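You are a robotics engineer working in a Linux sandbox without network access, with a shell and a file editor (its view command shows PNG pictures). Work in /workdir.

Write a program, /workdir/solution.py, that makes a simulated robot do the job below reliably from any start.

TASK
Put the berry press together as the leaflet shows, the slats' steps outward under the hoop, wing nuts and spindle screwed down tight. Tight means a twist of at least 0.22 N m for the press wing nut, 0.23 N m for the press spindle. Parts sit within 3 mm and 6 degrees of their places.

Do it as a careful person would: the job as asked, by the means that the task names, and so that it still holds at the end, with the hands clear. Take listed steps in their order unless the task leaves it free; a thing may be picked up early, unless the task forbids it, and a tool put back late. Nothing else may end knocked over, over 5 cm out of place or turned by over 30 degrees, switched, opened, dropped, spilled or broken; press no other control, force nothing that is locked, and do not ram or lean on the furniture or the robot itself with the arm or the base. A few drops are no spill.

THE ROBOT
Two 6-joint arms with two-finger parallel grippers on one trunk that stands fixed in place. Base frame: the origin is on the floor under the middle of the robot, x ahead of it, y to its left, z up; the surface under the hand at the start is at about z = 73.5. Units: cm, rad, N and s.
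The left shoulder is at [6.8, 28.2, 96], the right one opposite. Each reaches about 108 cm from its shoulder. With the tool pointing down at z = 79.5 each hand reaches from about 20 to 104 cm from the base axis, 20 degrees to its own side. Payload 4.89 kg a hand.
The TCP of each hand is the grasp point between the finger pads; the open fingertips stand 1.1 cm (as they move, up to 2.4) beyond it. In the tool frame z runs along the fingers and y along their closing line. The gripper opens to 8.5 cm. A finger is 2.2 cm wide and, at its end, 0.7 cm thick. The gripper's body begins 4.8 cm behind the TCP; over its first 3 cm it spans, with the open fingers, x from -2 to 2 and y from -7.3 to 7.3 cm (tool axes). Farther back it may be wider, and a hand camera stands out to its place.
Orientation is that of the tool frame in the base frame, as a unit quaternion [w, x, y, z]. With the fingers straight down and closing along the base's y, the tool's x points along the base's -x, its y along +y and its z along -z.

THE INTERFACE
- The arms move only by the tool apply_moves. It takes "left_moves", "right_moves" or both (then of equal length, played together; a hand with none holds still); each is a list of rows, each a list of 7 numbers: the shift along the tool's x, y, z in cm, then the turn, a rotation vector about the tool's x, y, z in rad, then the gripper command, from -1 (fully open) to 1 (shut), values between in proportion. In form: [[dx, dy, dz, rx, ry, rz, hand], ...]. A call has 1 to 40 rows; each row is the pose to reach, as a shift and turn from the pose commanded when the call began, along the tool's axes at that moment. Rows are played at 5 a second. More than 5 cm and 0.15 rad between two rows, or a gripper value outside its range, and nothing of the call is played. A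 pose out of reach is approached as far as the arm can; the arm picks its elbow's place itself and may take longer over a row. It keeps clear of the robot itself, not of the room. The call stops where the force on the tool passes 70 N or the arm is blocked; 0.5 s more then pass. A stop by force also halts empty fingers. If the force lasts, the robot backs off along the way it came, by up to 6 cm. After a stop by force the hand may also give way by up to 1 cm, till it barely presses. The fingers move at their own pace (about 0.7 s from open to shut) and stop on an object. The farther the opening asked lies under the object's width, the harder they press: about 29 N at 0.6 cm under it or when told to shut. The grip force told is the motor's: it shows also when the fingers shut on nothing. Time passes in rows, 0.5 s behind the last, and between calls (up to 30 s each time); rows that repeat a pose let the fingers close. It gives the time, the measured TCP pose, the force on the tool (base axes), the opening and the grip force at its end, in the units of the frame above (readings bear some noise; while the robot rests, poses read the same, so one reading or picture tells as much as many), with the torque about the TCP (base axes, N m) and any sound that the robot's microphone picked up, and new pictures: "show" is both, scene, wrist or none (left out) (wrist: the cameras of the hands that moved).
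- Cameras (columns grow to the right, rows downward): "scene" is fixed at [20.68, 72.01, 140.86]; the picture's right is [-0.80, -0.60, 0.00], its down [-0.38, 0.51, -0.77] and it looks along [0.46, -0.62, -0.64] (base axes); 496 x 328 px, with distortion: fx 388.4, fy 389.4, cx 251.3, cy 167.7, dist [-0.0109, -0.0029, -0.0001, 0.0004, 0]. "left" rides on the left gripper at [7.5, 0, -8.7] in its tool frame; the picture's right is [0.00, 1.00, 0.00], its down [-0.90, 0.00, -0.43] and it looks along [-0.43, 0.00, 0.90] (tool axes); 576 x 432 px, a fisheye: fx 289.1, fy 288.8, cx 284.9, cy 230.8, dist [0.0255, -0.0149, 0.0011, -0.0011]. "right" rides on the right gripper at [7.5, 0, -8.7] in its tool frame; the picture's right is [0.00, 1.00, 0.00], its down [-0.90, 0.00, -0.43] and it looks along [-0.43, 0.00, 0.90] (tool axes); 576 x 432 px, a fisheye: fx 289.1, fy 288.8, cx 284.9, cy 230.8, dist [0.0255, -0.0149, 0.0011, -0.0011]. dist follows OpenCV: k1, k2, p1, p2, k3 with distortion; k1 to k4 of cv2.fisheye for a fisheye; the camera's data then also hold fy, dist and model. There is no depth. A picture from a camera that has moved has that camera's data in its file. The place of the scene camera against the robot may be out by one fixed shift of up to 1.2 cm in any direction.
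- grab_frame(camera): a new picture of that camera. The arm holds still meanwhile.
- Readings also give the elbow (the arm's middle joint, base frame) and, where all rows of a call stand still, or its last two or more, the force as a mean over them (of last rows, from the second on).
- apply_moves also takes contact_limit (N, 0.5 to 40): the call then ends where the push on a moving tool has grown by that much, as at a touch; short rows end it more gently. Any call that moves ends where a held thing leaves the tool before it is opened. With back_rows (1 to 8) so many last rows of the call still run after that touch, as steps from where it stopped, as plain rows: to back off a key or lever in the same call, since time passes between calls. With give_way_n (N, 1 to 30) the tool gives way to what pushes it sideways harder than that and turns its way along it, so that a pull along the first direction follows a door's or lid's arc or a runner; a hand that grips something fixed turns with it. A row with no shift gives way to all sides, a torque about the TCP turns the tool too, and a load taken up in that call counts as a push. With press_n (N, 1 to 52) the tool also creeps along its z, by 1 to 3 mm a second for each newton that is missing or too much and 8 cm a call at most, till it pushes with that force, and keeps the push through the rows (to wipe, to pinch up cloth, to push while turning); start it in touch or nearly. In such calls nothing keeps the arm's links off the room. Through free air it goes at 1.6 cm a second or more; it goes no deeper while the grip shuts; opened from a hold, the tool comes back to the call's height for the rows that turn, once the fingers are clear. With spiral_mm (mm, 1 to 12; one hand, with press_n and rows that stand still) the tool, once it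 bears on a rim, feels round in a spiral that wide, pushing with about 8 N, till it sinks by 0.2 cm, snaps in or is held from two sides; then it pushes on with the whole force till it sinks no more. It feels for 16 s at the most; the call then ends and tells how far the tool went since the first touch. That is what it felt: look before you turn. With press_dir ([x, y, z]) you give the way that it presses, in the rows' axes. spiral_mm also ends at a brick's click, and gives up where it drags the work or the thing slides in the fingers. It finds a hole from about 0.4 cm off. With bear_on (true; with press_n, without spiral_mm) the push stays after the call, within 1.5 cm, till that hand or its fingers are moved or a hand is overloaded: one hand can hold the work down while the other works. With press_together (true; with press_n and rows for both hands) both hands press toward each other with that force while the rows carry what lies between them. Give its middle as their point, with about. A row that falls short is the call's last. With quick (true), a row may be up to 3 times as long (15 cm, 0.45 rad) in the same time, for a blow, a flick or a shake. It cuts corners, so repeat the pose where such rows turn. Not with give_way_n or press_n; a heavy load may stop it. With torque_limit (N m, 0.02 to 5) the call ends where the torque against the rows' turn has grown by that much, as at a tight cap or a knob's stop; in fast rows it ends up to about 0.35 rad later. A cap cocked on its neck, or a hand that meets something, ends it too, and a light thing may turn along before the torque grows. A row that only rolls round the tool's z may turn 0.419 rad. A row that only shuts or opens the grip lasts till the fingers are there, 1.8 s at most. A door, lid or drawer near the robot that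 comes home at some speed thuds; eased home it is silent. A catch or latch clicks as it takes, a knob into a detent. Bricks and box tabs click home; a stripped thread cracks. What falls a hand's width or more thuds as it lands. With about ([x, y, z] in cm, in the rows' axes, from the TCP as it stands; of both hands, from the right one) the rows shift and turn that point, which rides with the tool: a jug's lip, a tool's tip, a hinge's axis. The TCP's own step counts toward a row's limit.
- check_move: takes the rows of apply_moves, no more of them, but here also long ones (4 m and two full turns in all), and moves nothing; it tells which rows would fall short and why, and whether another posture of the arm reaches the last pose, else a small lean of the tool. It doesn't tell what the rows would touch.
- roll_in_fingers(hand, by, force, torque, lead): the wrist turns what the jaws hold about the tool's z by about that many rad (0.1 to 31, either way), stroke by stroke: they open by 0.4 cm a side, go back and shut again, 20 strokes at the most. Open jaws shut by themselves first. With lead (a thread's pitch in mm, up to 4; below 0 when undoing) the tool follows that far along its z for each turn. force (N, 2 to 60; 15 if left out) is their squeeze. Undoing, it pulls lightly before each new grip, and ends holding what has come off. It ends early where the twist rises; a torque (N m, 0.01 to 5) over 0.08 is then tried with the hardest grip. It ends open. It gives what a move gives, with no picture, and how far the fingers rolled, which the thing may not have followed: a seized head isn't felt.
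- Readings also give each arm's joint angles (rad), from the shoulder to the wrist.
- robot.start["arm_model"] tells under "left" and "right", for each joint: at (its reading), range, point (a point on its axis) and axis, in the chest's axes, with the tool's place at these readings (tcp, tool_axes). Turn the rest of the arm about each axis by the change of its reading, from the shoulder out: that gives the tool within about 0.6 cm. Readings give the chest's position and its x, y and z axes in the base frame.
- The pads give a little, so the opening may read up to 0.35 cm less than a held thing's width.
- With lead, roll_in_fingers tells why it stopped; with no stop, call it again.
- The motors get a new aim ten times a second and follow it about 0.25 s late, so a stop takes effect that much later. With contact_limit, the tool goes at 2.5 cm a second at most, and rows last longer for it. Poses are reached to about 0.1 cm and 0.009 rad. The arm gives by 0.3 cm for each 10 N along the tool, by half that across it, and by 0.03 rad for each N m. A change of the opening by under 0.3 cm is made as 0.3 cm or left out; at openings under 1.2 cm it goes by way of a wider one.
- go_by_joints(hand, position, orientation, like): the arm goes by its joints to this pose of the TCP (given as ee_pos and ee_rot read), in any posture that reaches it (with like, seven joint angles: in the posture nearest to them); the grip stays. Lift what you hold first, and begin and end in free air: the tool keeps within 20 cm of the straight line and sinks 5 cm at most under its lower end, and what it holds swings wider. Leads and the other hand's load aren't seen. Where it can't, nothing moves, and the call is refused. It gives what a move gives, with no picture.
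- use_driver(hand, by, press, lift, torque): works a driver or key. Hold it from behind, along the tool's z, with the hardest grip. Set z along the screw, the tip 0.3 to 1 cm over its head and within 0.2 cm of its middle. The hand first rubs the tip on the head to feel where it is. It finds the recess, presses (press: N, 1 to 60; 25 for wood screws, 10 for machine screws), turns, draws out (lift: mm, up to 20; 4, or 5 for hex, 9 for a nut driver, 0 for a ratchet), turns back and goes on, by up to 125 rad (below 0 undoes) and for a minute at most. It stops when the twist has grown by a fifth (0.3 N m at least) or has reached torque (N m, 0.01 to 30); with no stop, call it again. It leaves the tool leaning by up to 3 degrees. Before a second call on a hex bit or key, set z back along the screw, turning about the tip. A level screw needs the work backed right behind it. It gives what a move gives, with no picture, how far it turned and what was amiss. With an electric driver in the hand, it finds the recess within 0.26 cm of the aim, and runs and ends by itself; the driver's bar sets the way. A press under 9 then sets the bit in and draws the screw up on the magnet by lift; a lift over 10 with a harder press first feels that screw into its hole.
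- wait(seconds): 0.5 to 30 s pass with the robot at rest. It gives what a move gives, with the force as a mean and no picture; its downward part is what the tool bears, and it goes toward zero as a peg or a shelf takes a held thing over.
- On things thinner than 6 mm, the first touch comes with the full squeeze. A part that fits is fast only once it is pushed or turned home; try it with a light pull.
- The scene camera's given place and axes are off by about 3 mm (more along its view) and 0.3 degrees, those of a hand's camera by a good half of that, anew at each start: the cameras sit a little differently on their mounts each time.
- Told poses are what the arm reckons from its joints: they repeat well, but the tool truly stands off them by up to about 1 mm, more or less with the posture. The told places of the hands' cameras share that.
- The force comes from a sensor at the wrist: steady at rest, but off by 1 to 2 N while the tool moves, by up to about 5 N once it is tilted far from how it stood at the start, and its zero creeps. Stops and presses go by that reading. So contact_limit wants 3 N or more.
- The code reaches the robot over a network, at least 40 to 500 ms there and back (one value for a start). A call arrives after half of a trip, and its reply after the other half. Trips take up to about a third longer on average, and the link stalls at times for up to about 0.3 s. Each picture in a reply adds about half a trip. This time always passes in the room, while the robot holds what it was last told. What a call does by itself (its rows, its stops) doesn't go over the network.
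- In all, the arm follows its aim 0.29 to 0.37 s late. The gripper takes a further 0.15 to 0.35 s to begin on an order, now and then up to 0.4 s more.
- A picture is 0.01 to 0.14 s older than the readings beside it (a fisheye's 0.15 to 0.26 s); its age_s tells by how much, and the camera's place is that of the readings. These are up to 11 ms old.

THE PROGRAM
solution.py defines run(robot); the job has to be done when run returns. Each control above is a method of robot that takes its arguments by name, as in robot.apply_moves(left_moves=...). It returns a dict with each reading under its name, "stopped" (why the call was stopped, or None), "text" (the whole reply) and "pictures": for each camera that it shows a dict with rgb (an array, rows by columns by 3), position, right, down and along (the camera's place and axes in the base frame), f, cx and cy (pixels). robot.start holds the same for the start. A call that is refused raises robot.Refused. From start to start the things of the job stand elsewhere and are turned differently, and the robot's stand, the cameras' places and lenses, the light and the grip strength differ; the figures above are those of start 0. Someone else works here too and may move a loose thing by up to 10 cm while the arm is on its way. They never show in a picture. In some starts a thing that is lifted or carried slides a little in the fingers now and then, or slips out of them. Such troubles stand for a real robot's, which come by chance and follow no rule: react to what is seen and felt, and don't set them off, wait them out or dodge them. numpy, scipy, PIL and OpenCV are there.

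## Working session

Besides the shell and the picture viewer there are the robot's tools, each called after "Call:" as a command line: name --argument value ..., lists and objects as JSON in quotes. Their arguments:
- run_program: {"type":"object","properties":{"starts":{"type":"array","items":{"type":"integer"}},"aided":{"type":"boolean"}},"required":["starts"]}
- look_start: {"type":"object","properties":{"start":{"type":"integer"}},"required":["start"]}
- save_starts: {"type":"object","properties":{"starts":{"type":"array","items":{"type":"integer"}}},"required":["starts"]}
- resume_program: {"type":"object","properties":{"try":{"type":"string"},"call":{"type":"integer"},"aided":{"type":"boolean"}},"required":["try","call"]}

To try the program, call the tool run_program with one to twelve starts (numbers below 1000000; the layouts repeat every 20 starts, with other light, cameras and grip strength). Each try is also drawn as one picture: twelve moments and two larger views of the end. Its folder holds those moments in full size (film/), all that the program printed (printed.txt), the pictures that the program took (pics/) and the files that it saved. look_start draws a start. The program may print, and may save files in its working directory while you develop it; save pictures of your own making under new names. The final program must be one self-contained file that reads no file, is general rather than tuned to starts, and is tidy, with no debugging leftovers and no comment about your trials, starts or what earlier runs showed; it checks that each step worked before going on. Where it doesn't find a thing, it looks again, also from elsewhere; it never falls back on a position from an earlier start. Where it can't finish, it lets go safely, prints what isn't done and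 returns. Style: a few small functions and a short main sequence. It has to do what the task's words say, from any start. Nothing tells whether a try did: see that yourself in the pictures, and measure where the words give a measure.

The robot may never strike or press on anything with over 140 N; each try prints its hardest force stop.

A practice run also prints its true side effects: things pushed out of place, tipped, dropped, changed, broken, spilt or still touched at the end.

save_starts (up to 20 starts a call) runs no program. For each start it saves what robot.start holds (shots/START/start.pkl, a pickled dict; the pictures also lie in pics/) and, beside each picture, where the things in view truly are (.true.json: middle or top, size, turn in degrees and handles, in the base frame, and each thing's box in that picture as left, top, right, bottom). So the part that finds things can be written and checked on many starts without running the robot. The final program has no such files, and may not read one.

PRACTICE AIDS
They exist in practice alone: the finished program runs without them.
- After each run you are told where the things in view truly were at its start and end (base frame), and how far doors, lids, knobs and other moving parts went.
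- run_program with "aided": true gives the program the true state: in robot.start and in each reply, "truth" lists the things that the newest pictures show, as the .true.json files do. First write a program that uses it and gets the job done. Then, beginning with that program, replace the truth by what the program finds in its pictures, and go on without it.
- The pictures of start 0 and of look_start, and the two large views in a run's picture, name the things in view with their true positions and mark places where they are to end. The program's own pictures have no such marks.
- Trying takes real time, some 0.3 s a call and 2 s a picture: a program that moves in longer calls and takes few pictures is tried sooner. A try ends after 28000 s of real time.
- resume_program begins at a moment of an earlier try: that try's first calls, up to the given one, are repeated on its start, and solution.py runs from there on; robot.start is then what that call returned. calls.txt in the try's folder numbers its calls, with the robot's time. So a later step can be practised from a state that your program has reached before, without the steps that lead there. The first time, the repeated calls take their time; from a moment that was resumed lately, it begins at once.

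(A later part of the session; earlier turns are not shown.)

Call:
run_program --starts '[6,19]'

```text
start 6: the program ran to its end; ended at 2380 s after 773 calls; force stops 0; side effects: none; picture: runs/028_start6/film.png
truly, at the start (base frame, cm): berry press base middle [56.9, 8.8, 82.5], turned -91.0 degrees; basket slat middle [58.7, 48.3, 78.6], turned 179.0 degrees; basket slat middle [58.6, 41.5, 78.6], turned 179.0 degrees; basket slat middle [58.5, 34.7, 78.6], turned 179.0 degrees; basket slat middle [58.4, 27.9, 78.6], turned 179.0 degrees; basket slat middle [66.2, 48.2, 78.6], turned 179.0 degrees; basket slat middle [66.1, 41.4, 78.6], turned 179.0 degrees; basket slat middle [66.0, 34.6, 78.6], turned 179.0 degrees; basket slat middle [65.9, 27.8, 78.6], turned 179.0 degrees; basket hoop middle [48.6, 34.3, 75.6], turned -19.0 degrees; pressing plunger middle [61.8, -9.2, 77.5], turned 160.0 degrees; press pillar middle [64.5, -23.3, 79.4], turned -91.0 degrees; press pillar middle [64.4, -30.3, 79.4], turned -91.0 degrees; press beam middle [41.6, -19.9, 76.6], turned -91.0 degrees; press wing nut middle [55.1, -23.5, 75.4], turned -121.0 degrees; press wing nut middle [47.8, -21.2, 75.4], turned 102.0 degrees
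truly, at the end (base frame, cm): berry press base middle [57.0, 8.8, 82.5], turned -91.0 degrees; basket slat middle [45.8, 4.1, 75.9], turned -142.0 degrees; basket slat middle [62.7, 8.8, 81.2], turned -1.0 degrees; basket slat middle [54.7, 5.5, 81.2], turned -136.0 degrees; basket slat middle [53.4, 8.9, 81.2], turned 180.0 degrees; basket slat middle [57.9, 4.2, 81.2], turned -90.0 degrees; basket slat middle [40.1, -0.6, 74.9], turned -80.0 degrees; basket slat middle [64.8, 15.8, 78.3], turned -97.0 degrees; basket slat middle [54.9, 12.2, 81.2], turned 134.0 degrees; basket hoop middle [40.7, -0.6, 75.1], turned -142.0 degrees; pressing plunger middle [61.8, -9.2, 77.5], turned 160.0 degrees; press pillar middle [64.5, -23.3, 79.4], turned -91.0 degrees; press pillar middle [64.4, -30.3, 79.4], turned -91.0 degrees; press beam middle [41.6, -19.9, 76.6], turned -91.0 degrees; press wing nut middle [55.1, -23.5, 75.4], turned -121.0 degrees; press wing nut middle [47.8, -21.2, 75.4], turned 102.0 degrees
Trouble: the slat does not go into its place
Trouble: the hoop does not sit in its place
Trouble: the fingers missed the slat
Trouble: the slat is not where it was
Trouble: the slat is not where it was
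Trouble: the slat is not where it was
Trouble: the slat is not where it was
Trouble: no hand gets a good hold of the slat
Trouble: no hand gets a good hold of the slat
Trouble: no hand gets a good hold of the slat
Trouble: no hand gets a good hold of the slat
Trouble: no hand gets a good hold of the slat
Trouble: no hand gets a good hold of the slat
Trouble: the slat is not where it was
Not fitted: slat, slat, slat, hoop, plunger, pillar, pillar, beam, wing nut, wing nut, spindle.

start 19: the program ran to its end; ended at 2078 s after 822 calls; force stops 0; side effects: none; picture: runs/028_start19/film.png
truly, at the start (base frame, cm): berry press base middle [71.2, -9.8, 82.5], turned -92.0 degrees; basket slat middle [73.6, 29.7, 78.6], turned 178.0 degrees; basket slat middle [73.4, 22.9, 78.6], turned 178.0 degrees; basket slat middle [73.2, 16.1, 78.6], turned 178.0 degrees; basket slat middle [72.9, 9.3, 78.6], turned 178.0 degrees; basket slat middle [81.1, 29.4, 78.6], turned 178.0 degrees; basket slat middle [80.9, 22.6, 78.6], turned 178.0 degrees; basket slat middle [80.7, 15.8, 78.6], turned 178.0 degrees; basket slat middle [80.4, 9.0, 78.6], turned 178.0 degrees; basket hoop middle [61.0, 12.2, 75.6], turned 111.0 degrees; pressing plunger middle [53.4, -16.7, 77.5], turned -145.0 degrees; press pillar middle [78.2, -42.0, 79.4], turned -92.0 degrees; press pillar middle [78.0, -49.0, 79.4], turned -92.0 degrees; press beam middle [56.6, -42.1, 76.6], turned -84.0 degrees; press wing nut middle [74.4, -27.0, 75.4], turned 86.0 degrees; press wing nut middle [69.0, -36.8, 75.4], turned -130.0 degrees
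truly, at the end (base frame, cm): berry press base middle [71.1, -9.7, 82.5], turned -95.0 degrees; basket slat middle [76.5, -10.2, 81.3], turned -5.0 degrees; basket slat middle [68.6, -12.6, 81.3], turned -140.0 degrees; basket slat middle [74.9, -13.1, 81.3], turned -50.0 degrees; basket slat middle [71.6, -14.2, 81.3], turned -94.0 degrees; basket slat middle [72.6, -5.1, 81.3], turned 84.0 degrees; basket slat middle [75.5, -6.6, 81.4], turned 41.0 degrees; basket slat middle [55.8, 2.2, 74.9], turned 123.0 degrees; basket slat middle [67.6, -9.3, 81.2], turned 175.0 degrees; basket hoop middle [71.6, -9.3, 84.4], turned -94.0 degrees; pressing plunger middle [72.2, -9.5, 81.5], turned -136.0 degrees; press pillar middle [71.4, -18.5, 82.0], turned -45.0 degrees; press pillar middle [73.1, -0.9, 82.0], turned -74.0 degrees; press beam middle [72.2, -9.8, 88.4], turned 85.0 degrees; press wing nut middle [71.4, -18.5, 90.0], turned 150.0 degrees; press wing nut middle [73.0, -1.0, 90.0], turned -18.0 degrees
Trouble: the hoop does not sit in its place
Trouble: the slat is not where it was
Trouble: the slat is not where it was
Trouble: the wing nut slipped out of the fingers
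Trouble: the spindle slipped out of the fingers
The press is put together.
```

```bash
cd /workdir
grep -E "TROUBLE|placed|hooked|set down|END|  at |survey slat|survey hoop" runs/028_start19/log.txt | cut -c1-150 | head -90
```

```text
c40 v18 survey hoop [0.64]
c40 v18 survey slat [0.71, 0.7, 0.69, 0.68, 0.67, 0.67, 0.64, 0.64, 0.45, 0.36]
c59 v24 placed 0 slat [0.04 -0.08 0.06] 0.43 0.73 1.00
c85 v31 placed 1 slat [-0.04 -0. 0.05] 0.19 0.63 1.00
c107 v37 placed 2 slat [0.03 0.04 0.05] 0.23 0.71 1.00
c137 v43 placed 3 slat [-0.02 0.02 0.09] 0.41 0.72 1.00
c156 v49 placed 4 slat [0.07 0.08 -0.02] 1.57 0.62 1.00
c175 v55 placed 5 slat [0.05 0.09 0.02] 0.99 0.64 1.00
c194 v61 placed 6 slat [0.02 0.01 0.03] 0.28 0.72 1.00
c213 v67 placed 7 slat [-0.08 -0.01 -0.01] 0.53 0.59 1.00
c231 v72 hooked 4 [0.32 -0.2 0.59]d[-0.5 -0.5 0.2] [-0.4 0.2 -1.2] [-0.02 -0.13 0.]
c241 v74 hooked None [0.12 -0.04 0.33]d[-0.2 -0.5 0.] [0.4 0.9 -0.4] [-0.03 -0.12 -0.04]
c245 v75 placed 8 hoop [0.37 -0.36 -0.02] 0.68 0.61 1.00
c251 v78 placed 8 hoop [0.36 -0.39 0.01] 1.81 0.62 0.95
c251 v78 TROUBLE the hoop does not sit in its place
c257 v81 placed 0 slat [0.03 0. -0.06] 0.55 0.66 1.00
c257 v81 placed 1 slat [0.11 -0.24 0.01] 3.68 0.57 0.98
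c257 v81 placed 2 slat [-0.06 -0.04 0.51] 0.97 0.51 1.00
c257 v81 placed 3 slat [0.02 -0.05 0.08] 0.70 0.70 1.00
c257 v81 placed 4 slat [0.09 -0.02 0.04] 0.57 0.57 1.00
c257 v81 placed 5 slat [0.1 -0.1 0.09] 1.45 0.63 1.00
c257 v81 placed 6 slat [-0.01 0.04 0.42] 1.41 0.54 0.97
c257 v81 placed 7 slat [0.14 0.1 -0.] 3.30 0.52 0.94
c257 v81 placed 8 hoop [0.36 -0.38 -0.01] 1.71 0.62 0.94
c271 v87 survey hoop []
c271 v87 survey slat [0.72, 0.71, 0.51]
c276 v89 TROUBLE the slat is not where it was
c283 v92 placed 0 slat [0.03 0.01 0.11] 0.46 0.68 1.00
c283 v92 placed 1 slat [0.09 -0.22 0.01] 4.25 0.58 0.98
c283 v92 placed 2 slat [-0.05 -0.04 0.66] 0.73 0.52 1.00
c283 v92 placed 3 slat [0.01 -0.06 0.11] 0.60 0.69 1.00
c283 v92 placed 4 slat [0.02 -0.06 0.05] 0.76 0.60 1.00
c283 v92 placed 5 slat [0.12 -0.09 0.09] 1.50 0.61 1.00
c283 v92 placed 6 slat [0.02 0.03 0.55] 1.16 0.60 0.93
c283 v92 placed 7 slat [0.34 -0.11 0.04] 2.13 0.52 1.00
c297 v98 survey hoop []
c297 v98 survey slat [0.52, 0.52, 0.52, 0.52, 0.49, 0.45]
c306 v101 set down slat 0.01 [57.59 -1.28 74.25]r[-47.1 0. 0.]
c315 v103 TROUBLE the slat is not where it was
c321 v106 placed 0 slat [0.04 -0.06 -0.04] 0.41 0.71 1.00
c321 v106 placed 1 slat [-0.01 0.02 0.01] 0.44 0.70 1.00
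c321 v106 placed 2 slat [-0.37 0.73 -0.61] 5.19 0.45 0.72
c321 v106 placed 3 slat [0.02 -0.03 -0.01] 0.51 0.71 1.00
c321 v106 placed 4 slat [0.08 -0.01 -0.02] 0.24 0.62 1.00
c321 v106 placed 5 slat [0.02 -0.02 -0.06] 0.12 0.71 1.00
c321 v106 placed 6 slat [0.15 -0.01 0.25] 1.48 0.53 0.73
c321 v106 placed 7 slat [-0.04 0.05 -0.06] 0.37 0.68 1.00
c335 v112 survey hoop [0.52]
c335 v112 survey slat [0.73, 0.72, 0.72]
c359 v120 placed 2 slat [0.01 -0.09 -0.03] 1.67 0.70 1.00
c376 v125 hooked 4 [0.26 -0.05 0.65]d[-0.3 -0.6 -0.3] [-0.1 1.9 -0.4] [-0.16 -0.03 -0.02]
c386 v127 hooked None [0.06 0.01 0.37]d[0.1 -0.3 -0.] [0.4 1. -0.8] [-0.07 -0.04 0.02]
c390 v128 placed 8 hoop [0.01 0.12 -0.03] 0.83 0.57 1.00
c410 v134 placed 9 plunger [-0.12 -0.06 -0.01] 0.08 0.76 1.00
c430 v140 placed 10 pillar [0.13 0.05 0.04] 0.29 0.81 0.00
c449 v146 placed 11 pillar [-0.03 0.11 0.09] 0.10 0.73 0.00
c468 v152 placed 12 beam [0.05 -0.05 0.06] 0.16 0.78 1.00
c562 v158 placed 13 wing nut [0.03 -0.08 0.03] 0.02 0.70 1.00
c572 v161 TROUBLE the wing nut slipped out of the fingers
c683 v176 placed 14 wing nut [-0.04 -0.03 0.] 0.02 0.72 1.00
c692 v179 set down spindle 3.20 [72.2 -9.83 86.75]r[130.1 0. -0.]
c693 v179 TROUBLE the spindle slipped out of the fingers
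c724 v191 set down spindle 2.79 [72.14 -9.8 86.75]r[-50.3 0. 0.]
c821 v199 placed 15 spindle [0.03 -0.15 0.03] 0.05 0.58 1.00
c822 v199 END real 3265.83 cpu 648.83
```

```bash
cd /workdir && grep -E "TROUBLE|placed|hooked|set down|END| at |survey slat" runs/028_start6/log.txt | cut -c1-150 | head -52
```

```text
c40 v18 survey slat [0.75, 0.71, 0.7, 0.7, 0.68, 0.66, 0.65, 0.64, 0.35, 0.35]
c60 v24 placed 0 slat [-0.07 -0.02 0.04] 0.37 0.73 1.00
c79 v30 placed 1 slat [0. -0.04 -0.08] 0.35 0.76 1.00
c98 v36 placed 2 slat [0.08 -0.07 -0.08] 1.88 0.67 1.00
c121 v42 placed 3 slat [-0.04 0.15 0.05] 0.57 0.64 1.00
c140 v48 placed 4 slat [0.02 0.06 -0.01] 2.05 0.72 1.00
c179 v55 placed 5 slat [0.02 0.15 0.16] 1.12 0.63 1.00
c198 v61 placed 6 slat [0.05 0.03 0.02] 0.40 0.74 1.00
c258 v68 TROUBLE the slat does not go into its place
c258 v68 set down slat 0.02 [42.9 1.08 74.28]r[-136.1 0. 0.]
c268 v71 placed 0 slat [-0.09 0. -0.03] 0.58 0.63 1.00
c268 v71 placed 1 slat [-0.01 0.04 0.01] 0.08 0.72 1.00
c268 v71 placed 2 slat [-0.06 -0.04 -0.01] 0.43 0.60 0.99
c268 v71 placed 3 slat [-0.06 0.01 0.08] 0.21 0.64 1.00
c268 v71 placed 4 slat [-0.08 0. -0.04] 0.18 0.65 1.00
c268 v71 placed 5 slat [-0.05 -0.11 -0.01] 1.36 0.70 1.00
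c268 v71 placed 6 slat [0.03 0.01 -0.02] 0.25 0.65 1.00
c268 v71 placed 7 slat [0.42 0.25 -0.21] 2.14 0.47 0.25
c281 v77 survey slat [0.71, 0.71, 0.71]
c281 v77 at [-14.51 -8.15 0.01]r[-134.6 0.1 0.] 0.71
c301 v83 placed 7 slat [-0.09 0.03 -0.07] 1.47 0.75 1.00
c319 v88 hooked None [-0.02 -0.05 0.37]d[-0.3 -0.3 0.2] [-0.2 0.8 0.] [-0.09 -0.14 0.01]
c323 v89 placed 8 hoop [-0.39 -0.7 -0.21] 3.56 0.60 0.88
c329 v92 placed 8 hoop [-0.41 -0.68 -0.22] 4.32 0.58 0.83
c329 v92 TROUBLE the hoop does not sit in its place
c335 v95 placed 0 slat [-0.08 -0. -0.06] 0.52 0.59 1.00
c335 v95 placed 1 slat [0.03 -0.6 -0.04] 2.45 0.57 0.96
c335 v95 placed 2 slat [0.2 -0.14 0.06] 4.13 0.54 1.00
c335 v95 placed 3 slat [-0.22 0.03 0.09] 2.81 0.58 0.95
c335 v95 placed 4 slat [0.07 0.24 0.13] 4.63 0.46 0.59
c335 v95 placed 5 slat [-0.06 -0.11 0.11] 1.74 0.71 1.00
c335 v95 placed 6 slat [0.07 -0.16 -0.01] 1.56 0.57 1.00
c335 v95 placed 7 slat [-0.02 -0.08 0.03] 1.59 0.57 1.00
c335 v95 placed 8 hoop [-0.37 -0.65 -0.27] 2.48 0.50 0.80
c348 v101 survey slat [0.79, 0.76, 0.52, 0.51, 0.5]
c348 v101 at [-32.95 -34.06 2.82]r[-81.7 16.3 -104.3] 0.79
c348 v101 at [15.88 -5. 2.3]r[-134.6 -23.2 -102.7] 0.52
c348 v101 at [3.14 -3.21 4.]r[-37.1 0.1 0.1] 0.51
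c355 v103 TROUBLE the fingers missed the slat
c364 v106 placed 0 slat [-0.08 -0.01 -0.05] 0.55 0.57 1.00
c364 v106 placed 1 slat [-0.03 -0.25 -0.06] 7.43 0.58 0.89
c364 v106 placed 2 slat [0.26 -0.16 0.06] 4.76 0.55 1.00
c364 v106 placed 3 slat [-0.22 -0.02 0.05] 3.06 0.58 0.93
c364 v106 placed 4 slat [0.15 0.16 0.04] 4.64 0.46 0.63
c364 v106 placed 5 slat [-0.07 -0.12 0.08] 1.71 0.73 1.00
c364 v106 placed 6 slat [0.05 -0.16 -0.02] 1.82 0.59 1.00
c364 v106 placed 7 slat [0.02 -0.1 0.02] 2.04 0.56 1.00
c377 v112 survey slat [0.68, 0.65, 0.59, 0.57, 0.49]
c377 v112 at [25.6 6.79 0.92]r[29. -5.6 97.4] 0.68
c377 v112 at [15.54 -5.85 1.85]r[-121. -18.1 -100.8] 0.65
c377 v112 at [-33.79 -19.33 1.59]r[179.8 72.4 179.9] 0.59
c381 v114 TROUBLE the slat is not where it was
```

```bash
cd /workdir && ls && wc -l src/*.py
```

```text
build.py
dev.py
ed.py
pics
resume.py
runs
shots
solution.py
src
start0
truths.py
vis.py
  175 src/a_geom.py
  143 src/b_parts.py
  130 src/c_vision.py
  133 src/d_find.py
   60 src/debug.py
  107 src/e_arm.py
  179 src/f_bench.py
   93 src/g_pick.py
  139 src/h_place.py
  147 src/i_job.py
   30 src/lib0.py
 1336 total
```

```bash
cd /workdir && cat src/a_geom.py src/b_parts.py src/c_vision.py
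```

```text
"""Puts the berry press together in the leaflet's order.

Every part has a small solid model. Its edges are fitted to the hand cameras' pictures to find
the part, to measure how it sits in the fingers, and to check it in its place.
Units are cm, rad and N; a pose is a 4 x 4 matrix in the robot's base frame.
"""
import cv2
import numpy as np
from scipy.spatial.transform import Rotation

PI = np.pi
X, Y, Z = np.eye(3)


class Trouble(Exception):
    """A step did not work."""


# ---------------------------------------------------------------- poses

def pose(shift=(0, 0, 0), turn=(0, 0, 0)):
    matrix = np.eye(4)
    matrix[:3, :3] = Rotation.from_rotvec(np.array(turn, float)).as_matrix()
    matrix[:3, 3] = shift
    return matrix


def inv(frame):
    return np.linalg.inv(frame)


def put(frame, points):
    return np.asarray(points, float) @ frame[:3, :3].T + frame[:3, 3]


def moved(frame, shift=(0, 0, 0), turn=(0, 0, 0)):
    """The frame shifted, and turned about its own origin, along the base's axes."""
    matrix = pose(turn=turn) @ frame
    matrix[:3, 3] = frame[:3, 3] + shift
    return matrix


def at_height(frame, z):
    return moved(frame, Z * (z - frame[2, 3]))


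def offset(start, end):
    """The shift and the turn, along the base's axes, that lead from one pose to another."""
    turn = Rotation.from_matrix(end[:3, :3] @ start[:3, :3].T).as_rotvec()
    return np.r_[end[:3, 3] - start[:3, 3], turn]


def norm(vectors):
    return np.linalg.norm(vectors, axis=-1)


def unit(vectors):
    return vectors / (norm(vectors)[..., None] + 1e-12)


def wrap(angle, period=2 * PI):
    return (angle + period / 2) % period - period / 2


def yaw_of(frame):
    return np.arctan2(frame[1, 0], frame[0, 0])


def lean_of(frame):
    return np.arccos(np.clip(frame[2, 2], -1, 1))


# ---------------------------------------------------------------- solid models

def ring(radius, corners=24):
    """A regular polygon whose sides lie at this distance from its middle."""
    angles = (np.arange(corners) + 0.5) * 2 * PI / corners
    return np.c_[np.cos(angles), np.sin(angles)] * radius / np.cos(PI / corners)


def rect(x0, x1, y0, y1):
    return np.array([[x0, y0], [x1, y0], [x1, y1], [x0, y1]], float)


class Prism:
    """A convex outline (anticlockwise) drawn out from z0 to z1; without z1, the mouth of a hole.

    Each edge sample holds its place, its direction (as long as its weight) and the normals of the
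    two faces beside it.
    """

    def __init__(self, outline, z0, z1=None, frame=np.eye(4), gap=0.3):
        outline = np.asarray(outline, float)
        low = np.c_[outline, np.full(len(outline), z0)]
        high = low if z1 is None else low + Z * (z1 - z0)
        sides = unit(np.cross(np.roll(low, -1, 0) - low, Z))
        edges = []
        for i, side in enumerate(sides):
            j = (i + 1) % len(sides)
            edges.append((high[i], high[j], Z, Z if z1 is None else side, True))
            if z1 is not None:
                edges.append((low[i], low[j], -Z, side, True))
                edges.append((low[i], high[i], sides[i - 1], side, len(sides) <= 12))
        samples, sharp = [], []
        for a, b, first, second, is_sharp in edges:
            count = max(1, int(round(norm(b - a) / gap)))
            piece = (b - a) / count
            samples += [[a + piece * (k + 0.5), piece / gap, first, second] for k in range(count)]
            sharp += [is_sharp] * count
        self.samples = np.array(samples) @ frame[:3, :3].T
        self.samples[:, 0] += frame[:3, 3]
        self.sharp = np.array(sharp)
        normals = np.vstack([sides, -Z, Z]) @ frame[:3, :3].T
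        anchors = put(frame, np.vstack([low, low[0], high[0]]))
        self.planes = None if z1 is None else (normals, np.sum(normals * anchors, 1))


class Shape:
    """A body made of prisms."""

    def __init__(self, *prisms):
        self.samples = np.vstack([p.samples for p in prisms])
        self.sharp = np.concatenate([p.sharp for p in prisms])
        self.solids = [p.planes for p in prisms if p.planes]
        self.points = self.samples[:, 0]
        self.heart = (self.points.min(0) + self.points.max(0)) / 2

    def hides(self, frame, eye, points):
        """Which points the body covers, seen from the eye."""
        eye, points = put(inv(frame), eye), put(inv(frame), points)
        hidden = np.zeros(len(points), bool)
        for normals, levels in self.solids:
            rate = (eye - points) @ normals.T + 1e-9
            reach = (levels - 0.02 - points @ normals.T) / rate
            hidden |= np.where(rate < 0, reach, 0).max(1, initial=0) < np.where(rate > 0, reach, 1).min(1, initial=1)
        return hidden

    def distance(self, frame, points):
        """About how far each point lies outside the body."""
        points = put(inv(frame), points)
        return np.min([(points @ normals.T - levels).max(1) for normals, levels in self.solids], 0)

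    def edges(self, frame, eye):
        """Places and directions of the edge samples that face the eye."""
        sight = put(inv(frame), eye) - self.samples[:, 0]
        first, second = (np.sum(sight * self.samples[:, k], 1) > 0 for k in (2, 3))
        chosen = self.samples[(first ^ second) | (first & self.sharp)]
        points = put(frame, chosen[:, 0])
        free = ~self.hides(frame, eye, points)
        return points[free], chosen[free, 1] @ frame[:3, :3].T


def gap_to(bodies, points):
    """The least distance from the points to any of the bodies, which are (shape, pose) pairs."""
    return min((shape.distance(frame, points).min() for shape, frame in bodies), default=99.0)


def tip_reach(opening):
    """How far the fingertips stand beyond the TCP."""
    return np.interp(opening, [0, 1.2, 2.8, 4, 5, 6, 7, 8.5], [2.42, 2.45, 2.4, 2.3, 2.15, 1.95, 1.68, 1.13])


def hand_shape(opening):
    """The gripper with its camera, in the tool frame."""
    w, tip = opening / 2, tip_reach(opening)
    sideways = pose(turn=unit(np.ones(3)) * 2 * PI / 3)
    link = [[0.4, -9], [7.3, -9], [w + 3.4, tip - 4.6], [w + 1.4, tip - 3.8], [w - 0.1, tip - 3.8]]
    prisms = [Prism(rect(-2.1, 2.1, -3, 3), -9, -4.5, gap=1), Prism(rect(-6, 9.5, -3, 3), -16, -9.4, gap=1)]
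    for side in (sideways, pose(turn=Z * PI) @ sideways):
        prisms += [Prism(rect(w, w + 0.7, tip - 3.9, tip), -1.1, 1.1, side),
                   Prism(rect(w, w + 1.35, tip - 3.9, tip - 0.6), -0.8, 0.8, side),
                   Prism(link, -1.9, 1.9, side, gap=0.5)]
    return Shape(*prisms)


# ---------------------------------------------------------------- the kit

def red(rgb):
    return np.clip(((rgb[..., 0] - rgb[..., 1]) - 1.6 * (rgb[..., 1] - rgb[..., 2])) / (rgb[..., 0] + 15) * 6, 0, 1)


def yellow(rgb):
    return np.clip((rgb[..., 1] - rgb[..., 2]) / (rgb[..., 1] + 15) * 6 + np.maximum(rgb[..., 0] - 200, 0) / 40, 0, 1)


def black(rgb):
    return np.clip((95 - rgb.max(-1)) / 45, 0, 1)


def grips(point, width, headings, pitches=(0,), cost=0.0):
    """Ways to hold a part: the tool's pose in the part's frame, the part's width there, a cost.
    The point lies 0.9 cm behind the fingertips; the tool's x and the camera lie toward the heading."""
    return [(pose(point, Z * heading) @ pose(turn=Y * pitch) @ pose(turn=X * PI) @ pose(Z * (0.9 - tip_reach(width))),
             width, cost + 4 * abs(pitch)) for heading in headings for pitch in pitches]


def collar_grips(heading, pitch):
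    """Grips on the spindle's collar, slanting over its handle, with the camera on either side."""
    [(tool, width, cost)] = grips([0, 0, 5.03], 2.5, [heading], [pitch])
    return [(tool @ pose([0.35, 0, -0.2]) @ turn, width, cost) for turn in around(2)]


def both_ways(*angles):
    return [sign * angle for angle in angles for sign in (1, -1)]


def around(count):
    return [pose(turn=Z * k * 2 * PI / count) for k in range(count)]


def lying(turn, middle, height):
    """A part's pose when it is turned over, with this point of its axis at this height over the mat."""
    return pose(Z * height, turn) @ pose(-Z * middle)


class Part:
    """A kind of part. Its frame has its origin at its foot, with z up when it is in its place.

    spots are points on it with their colours; turns tells in how many turns about z it looks alike;
    holds are the grips for fitting it, spare_holds those that only serve to stand it up or shift it;
    rests are its poses as it is laid out, falls its other ones on a level top; lead is its thread's pitch.
    """

    def __init__(self, name, prisms, spots, turns, holds=(), spare_holds=(), rests=(np.eye(4),), falls=(), lead=0):
        self.name, self.shape, self.spots, self.turns = name, Shape(*prisms), spots, turns
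        self.holds, self.spare_holds, self.rests, self.falls, self.lead = holds, spare_holds, rests, falls, lead

    def alike(self, frame):
        return [frame @ turn for turn in around(self.turns)]

    def either_end(self, frame):
        """The pose and, for a lying slat or pillar, that with its ends swapped."""
        swaps = self in (SLAT, PILLAR) and lean_of(frame) > 1
        return [frame, frame @ pose(2 * self.shape.heart, X * PI)] if swaps else [frame]


def base_prisms():
    floor = Prism(ring(5.78, 8), 2.7, 4.05)
    floor.planes = Prism(ring(5.78, 8), 2.5, 3.88).planes
    slots = [Prism(rect(4.05, 5.23, -1.455, 1.455), 3.9, frame=turn) for turn in around(8)]
    rods = [Prism(ring(0.37, 16), 2.5, 16.15, turn @ pose(Y * 8.8)) for turn in around(2)]
    return [Prism(rect(-7.76, 7.76, -11.42, 11.42), 0, 2.5, gap=0.6), floor, *slots, *rods,
            Prism(rect(-10, -6.8, -1.1, 1.1), 2.5, 3.2, gap=0.6)]


UPRIGHT = pose(turn=X * PI / 2)
SIDE = np.tan(PI / 8)
ALONG, ACROSS = (0, PI), (PI / 2, -PI / 2)

BASE = Part("base", base_prisms(), [([x, y, 4], red) for x in (-2.5, 0, 2.5) for y in (-2.5, 0, 2.5)], 2)
SLAT = Part(
    "slat",
    [Prism(rect(-0.55, 0.55, 0, 6.97), -1.4, 1.4, UPRIGHT, 0.15),
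     Prism([[-0.55, 6.9], [0.25, 6.9], [0.25, 7.9], [-0.07, 8.5], [-0.55, 8.5]], -1.4, 1.4, UPRIGHT, 0.15)],
    [([-0.3, y, z], yellow) for y in (-1, 0, 1) for z in (8.3, 4)], 1,
    holds=grips([0, 0, 6.6], 1.1, ACROSS, (0, 0.3)) + grips([-0.1, 0, 6.9], 2.8, ALONG, (0, 0.3), 0.7),
    spare_holds=[hold for width, headings in ((2.8, ALONG), (1.1, ACROSS))
                 for heights, pitches, cost in (((6.3,), (0.7, 0.95), 0), ((7.6, 4.6), (0.7, 0.95), 1),
                                                ((4.25,), (PI / 2,), 0), ((1.5, 6.5), (PI / 2,), 1))
                 for z in heights for hold in grips([0, 0, z], width, headings, both_ways(*pitches), cost)],
    falls=[lying(-Y * PI / 2, 4.25, 0.55), lying(X * PI / 2, 4.25, 1.4)])
HOOP = Part(
    "hoop",
    [Prism([[4.97, -4.97 * SIDE], [5.4, -5.4 * SIDE], [5.4, 5.4 * SIDE], [4.97, 4.97 * SIDE]], 0, 1.35, turn)
     for turn in around(8)] + [Prism(rect(5.2, 7.98, -0.6, 0.6), 0.08, 1.3, turn) for turn in around(2)],
    [(put(turn, [5.18, 0, 1.2]), black) for turn in around(8)] + [([x, 0, 1.2], black) for x in (-7, 7)], 2,
    holds=grips([6.9, 0, 1.05], 1.2, (PI,)) + grips([6.9, 0, 1.05], 1.2, (0,), cost=3),
    rests=[pose(Z * 0.55)], falls=[np.eye(4)])
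PLUNGER = Part(
    "plunger", [Prism(ring(3.8, 48), 0, 1.05), Prism(ring(1.05), 1, 6.15)], [([0, 0, 6], red), ([0, 0, 3], red)], 12,
    holds=grips([0, 0, 5.0], 2.1, (0,), (0, 0.3)), spare_holds=grips([0, 0, 5.0], 2.1, (0,), both_ways(1.05, 1.3)),
    falls=[lying(Y * 2.065, 3, 2.42)])
PILLAR = Part(
    "pillar", [Prism(ring(1.07), 0, 10), Prism(ring(0.42, 16), 10)], [([0, 0, z], red) for z in (1, 3, 5, 7)], 12,
    holds=grips([0, 0, 8.2], 2.15, (0,), (0, 0.3, *both_ways(0.8))),
    spare_holds=grips([0, 0, 7], 2.15, (0,), both_ways(1.0)) + grips([0, 0, 5], 2.15, (0,), (PI / 2,)),
    falls=[lying(Y * PI / 2, 5, 1.07)])
BEAM = Part(
    "beam",
    [Prism(rect(-11, 11, -1.7, 1.7), 0, 1.97, gap=0.5), Prism(ring(1.47), 1.9, 2.8), Prism(ring(0.745), 2.8),
     *[Prism(ring(0.465, 16), 1.97, frame=turn @ pose(X * 8.8)) for turn in around(2)]],
    [([x, 0, 2], yellow) for x in (-6, -3, 3, 6)] + [([x, 0, 2], black) for x in (-8.8, 0, 8.8)], 2,
    holds=grips([0, 0, 1.1], 3.4, (0,)) + grips([0, 0, 1.4], 3.4, (0,), (0.35,)),
    rests=[pose(Z * 0.7)], falls=[np.eye(4)])
NUT = Part(
    "wing nut",
    [Prism(ring(0.88), 0, 1.08), Prism(ring(0.39, 16), 1.08),
     *[Prism([[0.8, 0.35], [1.85, 0.8], [2.08, 1.4], [1.88, 2.1], [1.3, 2.1], [0.75, 1.05]], -0.23, 0.23,
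             turn @ UPRIGHT, 0.15) for turn in around(2)]],
    [([0, 0, 1], black)] + [([x, y, 1], yellow) for x, y in ((0, 0.65), (0, -0.65), (1.4, 0), (-1.4, 0))], 2,
    holds=grips([0, 0, 1.25], 1.8, (0,)), spare_holds=grips([0, 0, 1.5], 4.15, (PI / 2,), (0, -0.55, 1.0)),
    falls=[lying(X * PI / 2, 1, 0.88), lying(X * 2.14, 1, 0.78)], lead=0.125)
SPINDLE = Part(
    "spindle",
    [Prism(ring(0.5), 0, 2.8), Prism(ring(0.67), 2.78, 4.85), Prism(ring(1.25), 4.76, 5.3),
     Prism(ring(0.8), 5.2, 8.2), Prism(ring(0.53), -3.42, 3.42, pose(Z * 7.4, Y * PI / 2))],
    [([x, 0, 7.4], red) for x in (-2.8, -1.5, 0, 1.5, 2.8)] + [([0, 0, z], red) for z in (5, 6)], 2,
    holds=grips([0, 0, 7.3], 1.6, (0,)),
    spare_holds=[hold for heading in ACROSS for roll in (0, 0.25, -0.25) for pitch in (0.9, 1.15, 1.4)
                 for hold in collar_grips(heading + roll, pitch)],
    rests=[lying(X * (PI / 2 + rise), 7.4, z) for rise, z in ((-0.05, 0.7), (0.17, 0.6), (0.45, 0.1))],
    falls=[lying(X * (PI / 2 - 0.16), 7.4, 1.6), np.eye(4)], lead=0.6)
CUP = Part("spindle's cup", [Prism(ring(1.02, 4), 0, 2.5), Prism(ring(0.61, 4), 2.5, gap=0.15)],
           [([0, 0, 2.5], black)], 4)

# What the slats and the pillars stand in at first.
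STANDS = {SLAT: Shape(Prism(rect(-1, 1, -1.85, 1.85), 0, 1.2)), PILLAR: Shape(Prism(ring(0.35, 8), 0, 2.5))}

# The leaflet's steps: the part, its place on the base, and how far it is let down into that.
STEPS = [*[(SLAT, around(8)[k] @ pose([4.64, 0, 2.7]), 1.4) for k in (6, 2, 7, 0, 1, 5, 3, 4)],
         (HOOP, pose(Z * 9.67), 1.55),
         (PLUNGER, pose(Z * 4.05), 7.2),
         *[(PILLAR, pose([0, y, 2.5]), 13.7) for y in (8.8, -8.8)],
         (BEAM, pose(Z * 12.5, Z * PI / 2), 3.7),
         *[(NUT, pose([0, y, 14.5]), 1.7) for y in (8.8, -8.8)],
         (SPINDLE, pose(Z * 10.54), 4.76)]


# ---------------------------------------------------------------- seeing

GRAIN = 7.0


class View:
    """A picture of a hand camera, with the camera's pose and the hand that blocks part of it."""

    def __init__(self, picture, tool, opening, mount):
        self.rgb = cv2.GaussianBlur(picture["rgb"].astype(np.float32), (0, 0), 0.6)
        self.focal = np.array([picture["f"], picture["fy"]])
        self.centre = np.array([picture["cx"], picture["cy"]])
        self.dist = np.r_[1, picture["dist"]][::-1]
        self.told = pose(picture["position"])
        axes = np.array([picture["right"], picture["down"], picture["along"]]).T
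        self.told[:3, :3] = Rotation.from_matrix(axes).as_matrix()
        self.tool, self.hand, self.mount = tool, hand_shape(opening), mount

    @property
    def camera(self):
        return self.told @ pose(self.mount[:3], self.mount[3:])

    def pixels(self, points):
        local = put(inv(self.camera), points)
        angle = np.arctan2(norm(local[..., :2]), local[..., 2])
        radius = angle * np.polyval(self.dist, np.minimum(angle, 1.4) ** 2)
        return unit(local[..., :2]) * radius[..., None] * self.focal + self.centre

    def colours(self, pixels):
        pixels = np.ascontiguousarray(pixels, np.float32)
        flat = cv2.remap(self.rgb, pixels.reshape(len(pixels), -1, 2), None, cv2.INTER_LINEAR)
        return flat.reshape(*pixels.shape[:-1], 3)

    def shows(self, points, blockers=()):
        pixels = self.pixels(points)
        seen = np.all((pixels > 4) & (pixels < np.array(self.rgb.shape[1::-1]) - 5), 1)
        seen &= norm((pixels - self.centre) / self.focal) < 1.04
        for shape, frame in [(self.hand, self.tool), *blockers]:
            seen[seen] = ~shape.hides(frame, self.camera[:3, 3], points[seen])
        return seen

    def match(self, shape, frame, reach, blockers=()):
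        """For each visible edge sample: its place, its normal in the picture, and the distance
        (pixels) and the weight of the likeliest edge along that normal."""
        points, directions = shape.edges(frame, self.camera[:3, 3])
        seen = self.shows(points, blockers)
        points, directions = points[seen], directions[seen]
        if not len(points):
            return points, np.zeros((0, 2)), np.zeros(0), np.zeros(0)
        pixels = self.pixels(points)
        along = unit(self.pixels(points + 0.01 * directions) - pixels)
        normals = along[:, ::-1] * [1, -1]
        steps = np.arange(-reach - 1.5, reach + 1.6, 0.5)
        line = pixels[:, None] + steps[:, None] * normals[:, None]
        profile = sum(self.colours(line + k * along[:, None]) for k in (-1.2, 0, 1.2)) / 3
        slope = norm(profile[:, 3:] - profile[:, :-3]) / 1.5
        steps = (steps[3:] + steps[:-3])[1:-1] / 2
        before, here, after = slope[:, :-2], slope[:, 1:-1], slope[:, 2:]
        peaks = np.where((here >= before) & (here > after), here, 0)
        best = np.arange(len(points)), np.argmax(peaks * np.exp(-(steps / reach) ** 2), 1)
        bend = np.minimum(before[best] - 2 * here[best] + after[best], -1e-6)
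        shift = np.clip(0.25 * (before[best] - after[best]) / bend, -0.25, 0.25)
        trust = peaks[best] ** 2 / (peaks[best] ** 2 + GRAIN ** 2)
        return points, normals, steps[best[1]] + shift, trust * norm(directions) / norm(directions).mean()


def edge_equations(view, shape, frame, pivot, reach, blockers=()):
    """How the edges' misses change as the body moves about the pivot, and as the camera moves."""
    points, normals, misses, weights = view.match(shape, frame, reach, blockers)
    pixels, columns = view.pixels(points), []
    rates = np.stack([np.sum((view.pixels(points + 0.01 * axis) - pixels) * normals, 1) / 0.01
                      for axis in (X, Y, Z)], 1)
    for axes, sign in ((pivot, 1), (view.camera, -1)):
        columns += [sign * rates @ axes[:3, :3], sign * np.cross(points - axes[:3, 3], rates) @ axes[:3, :3]]
    return np.hstack(columns), misses, weights


def robust_step(equations, state, slack, reach):
    """A least-squares step that ignores stray edges; also gives the share of edges that agree."""
    rows, misses, weights = (np.concatenate(column) for column in zip(*equations))
    rows, step, stiffness = rows[:, :len(state)], np.zeros(len(state)), np.diag(4 / np.square(slack))
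    for scale in (reach, reach / 2, reach / 3, reach / 4):
        weighted = rows.T * weights / (1 + ((misses - rows @ step) / scale) ** 2) ** 2
        step = np.linalg.solve(weighted @ rows + stiffness, weighted @ misses - stiffness @ state)
    agreeing = weights * np.exp(-((misses - rows @ step) / 1.2) ** 2)
    return state + step, agreeing.sum() / (len(agreeing) + 5)


def fit(shape, guess, views, slack, blockers=(), pivot=None, retries=0):
    """Moves a model from the guess onto its edges in the views; gives the pose and a score.
    slack tells how far it may be shifted along, and turned about, each axis of the pivot.
    Retries start anew from poses round the best one so far."""
    if pivot is None:
        pivot = pose(put(guess, shape.heart))

    def placed(state):
        return pivot @ pose(state[:3], state[3:]) @ inv(pivot) @ guess

    def settle(state):
        for reach in (6, 4, 3, 2, 2):
            equations = [edge_equations(view, shape, placed(state), pivot @ pose(state[:3]), reach, blockers)
                         for view in views]
            state, score = robust_step(equations, state, slack, reach)
        return state, score

    state, score = settle(np.zeros(6))
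    hops = [hop for hop, room in zip(np.diag([0.45] * 3 + [0.14] * 3), slack) if room > hop.sum() / 2]
    for _ in range(retries if hops else 0):
        other, better = max((settle(state + sign * hop) for hop in hops for sign in (1, -1)), key=lambda s: s[1])
        if better < score + 0.02:
            break
        state, score = other, better
    return placed(state), score


def fit_mount(views, guess):
    """Finds how the camera sits on the hand, from views of the base and of the open finger pads."""
    pads = Shape(*[Prism(rect(-1.12, 1.12, 4.25, 4.915), tip_reach(8.5) - 3.75, tip_reach(8.5), turn, 0.1)
                   for turn in around(2)])
    frame, state = guess, np.r_[np.zeros(6), views[0].mount]
    for reach in (10, 8, 6, 4, 3, 2, 2):
        equations = [edge_equations(view, BASE.shape, frame, frame, reach) for view in views]
        for view in views if reach < 6 else ():
            rows, misses, weights = edge_equations(view, pads, view.tool, view.tool, 2 * reach)
            equations.append((rows * np.repeat([0, 1], 6), misses, weights / 4))
        state, score = robust_step(equations, state, [2, 2, 2, 1e-4, 1e-4, 0.3] + [0.3] * 3 + [0.005] * 3, reach)
        frame, views[0].mount[:] = guess @ pose(state[:3], state[3:6]), state[6:]
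    return frame, score
```

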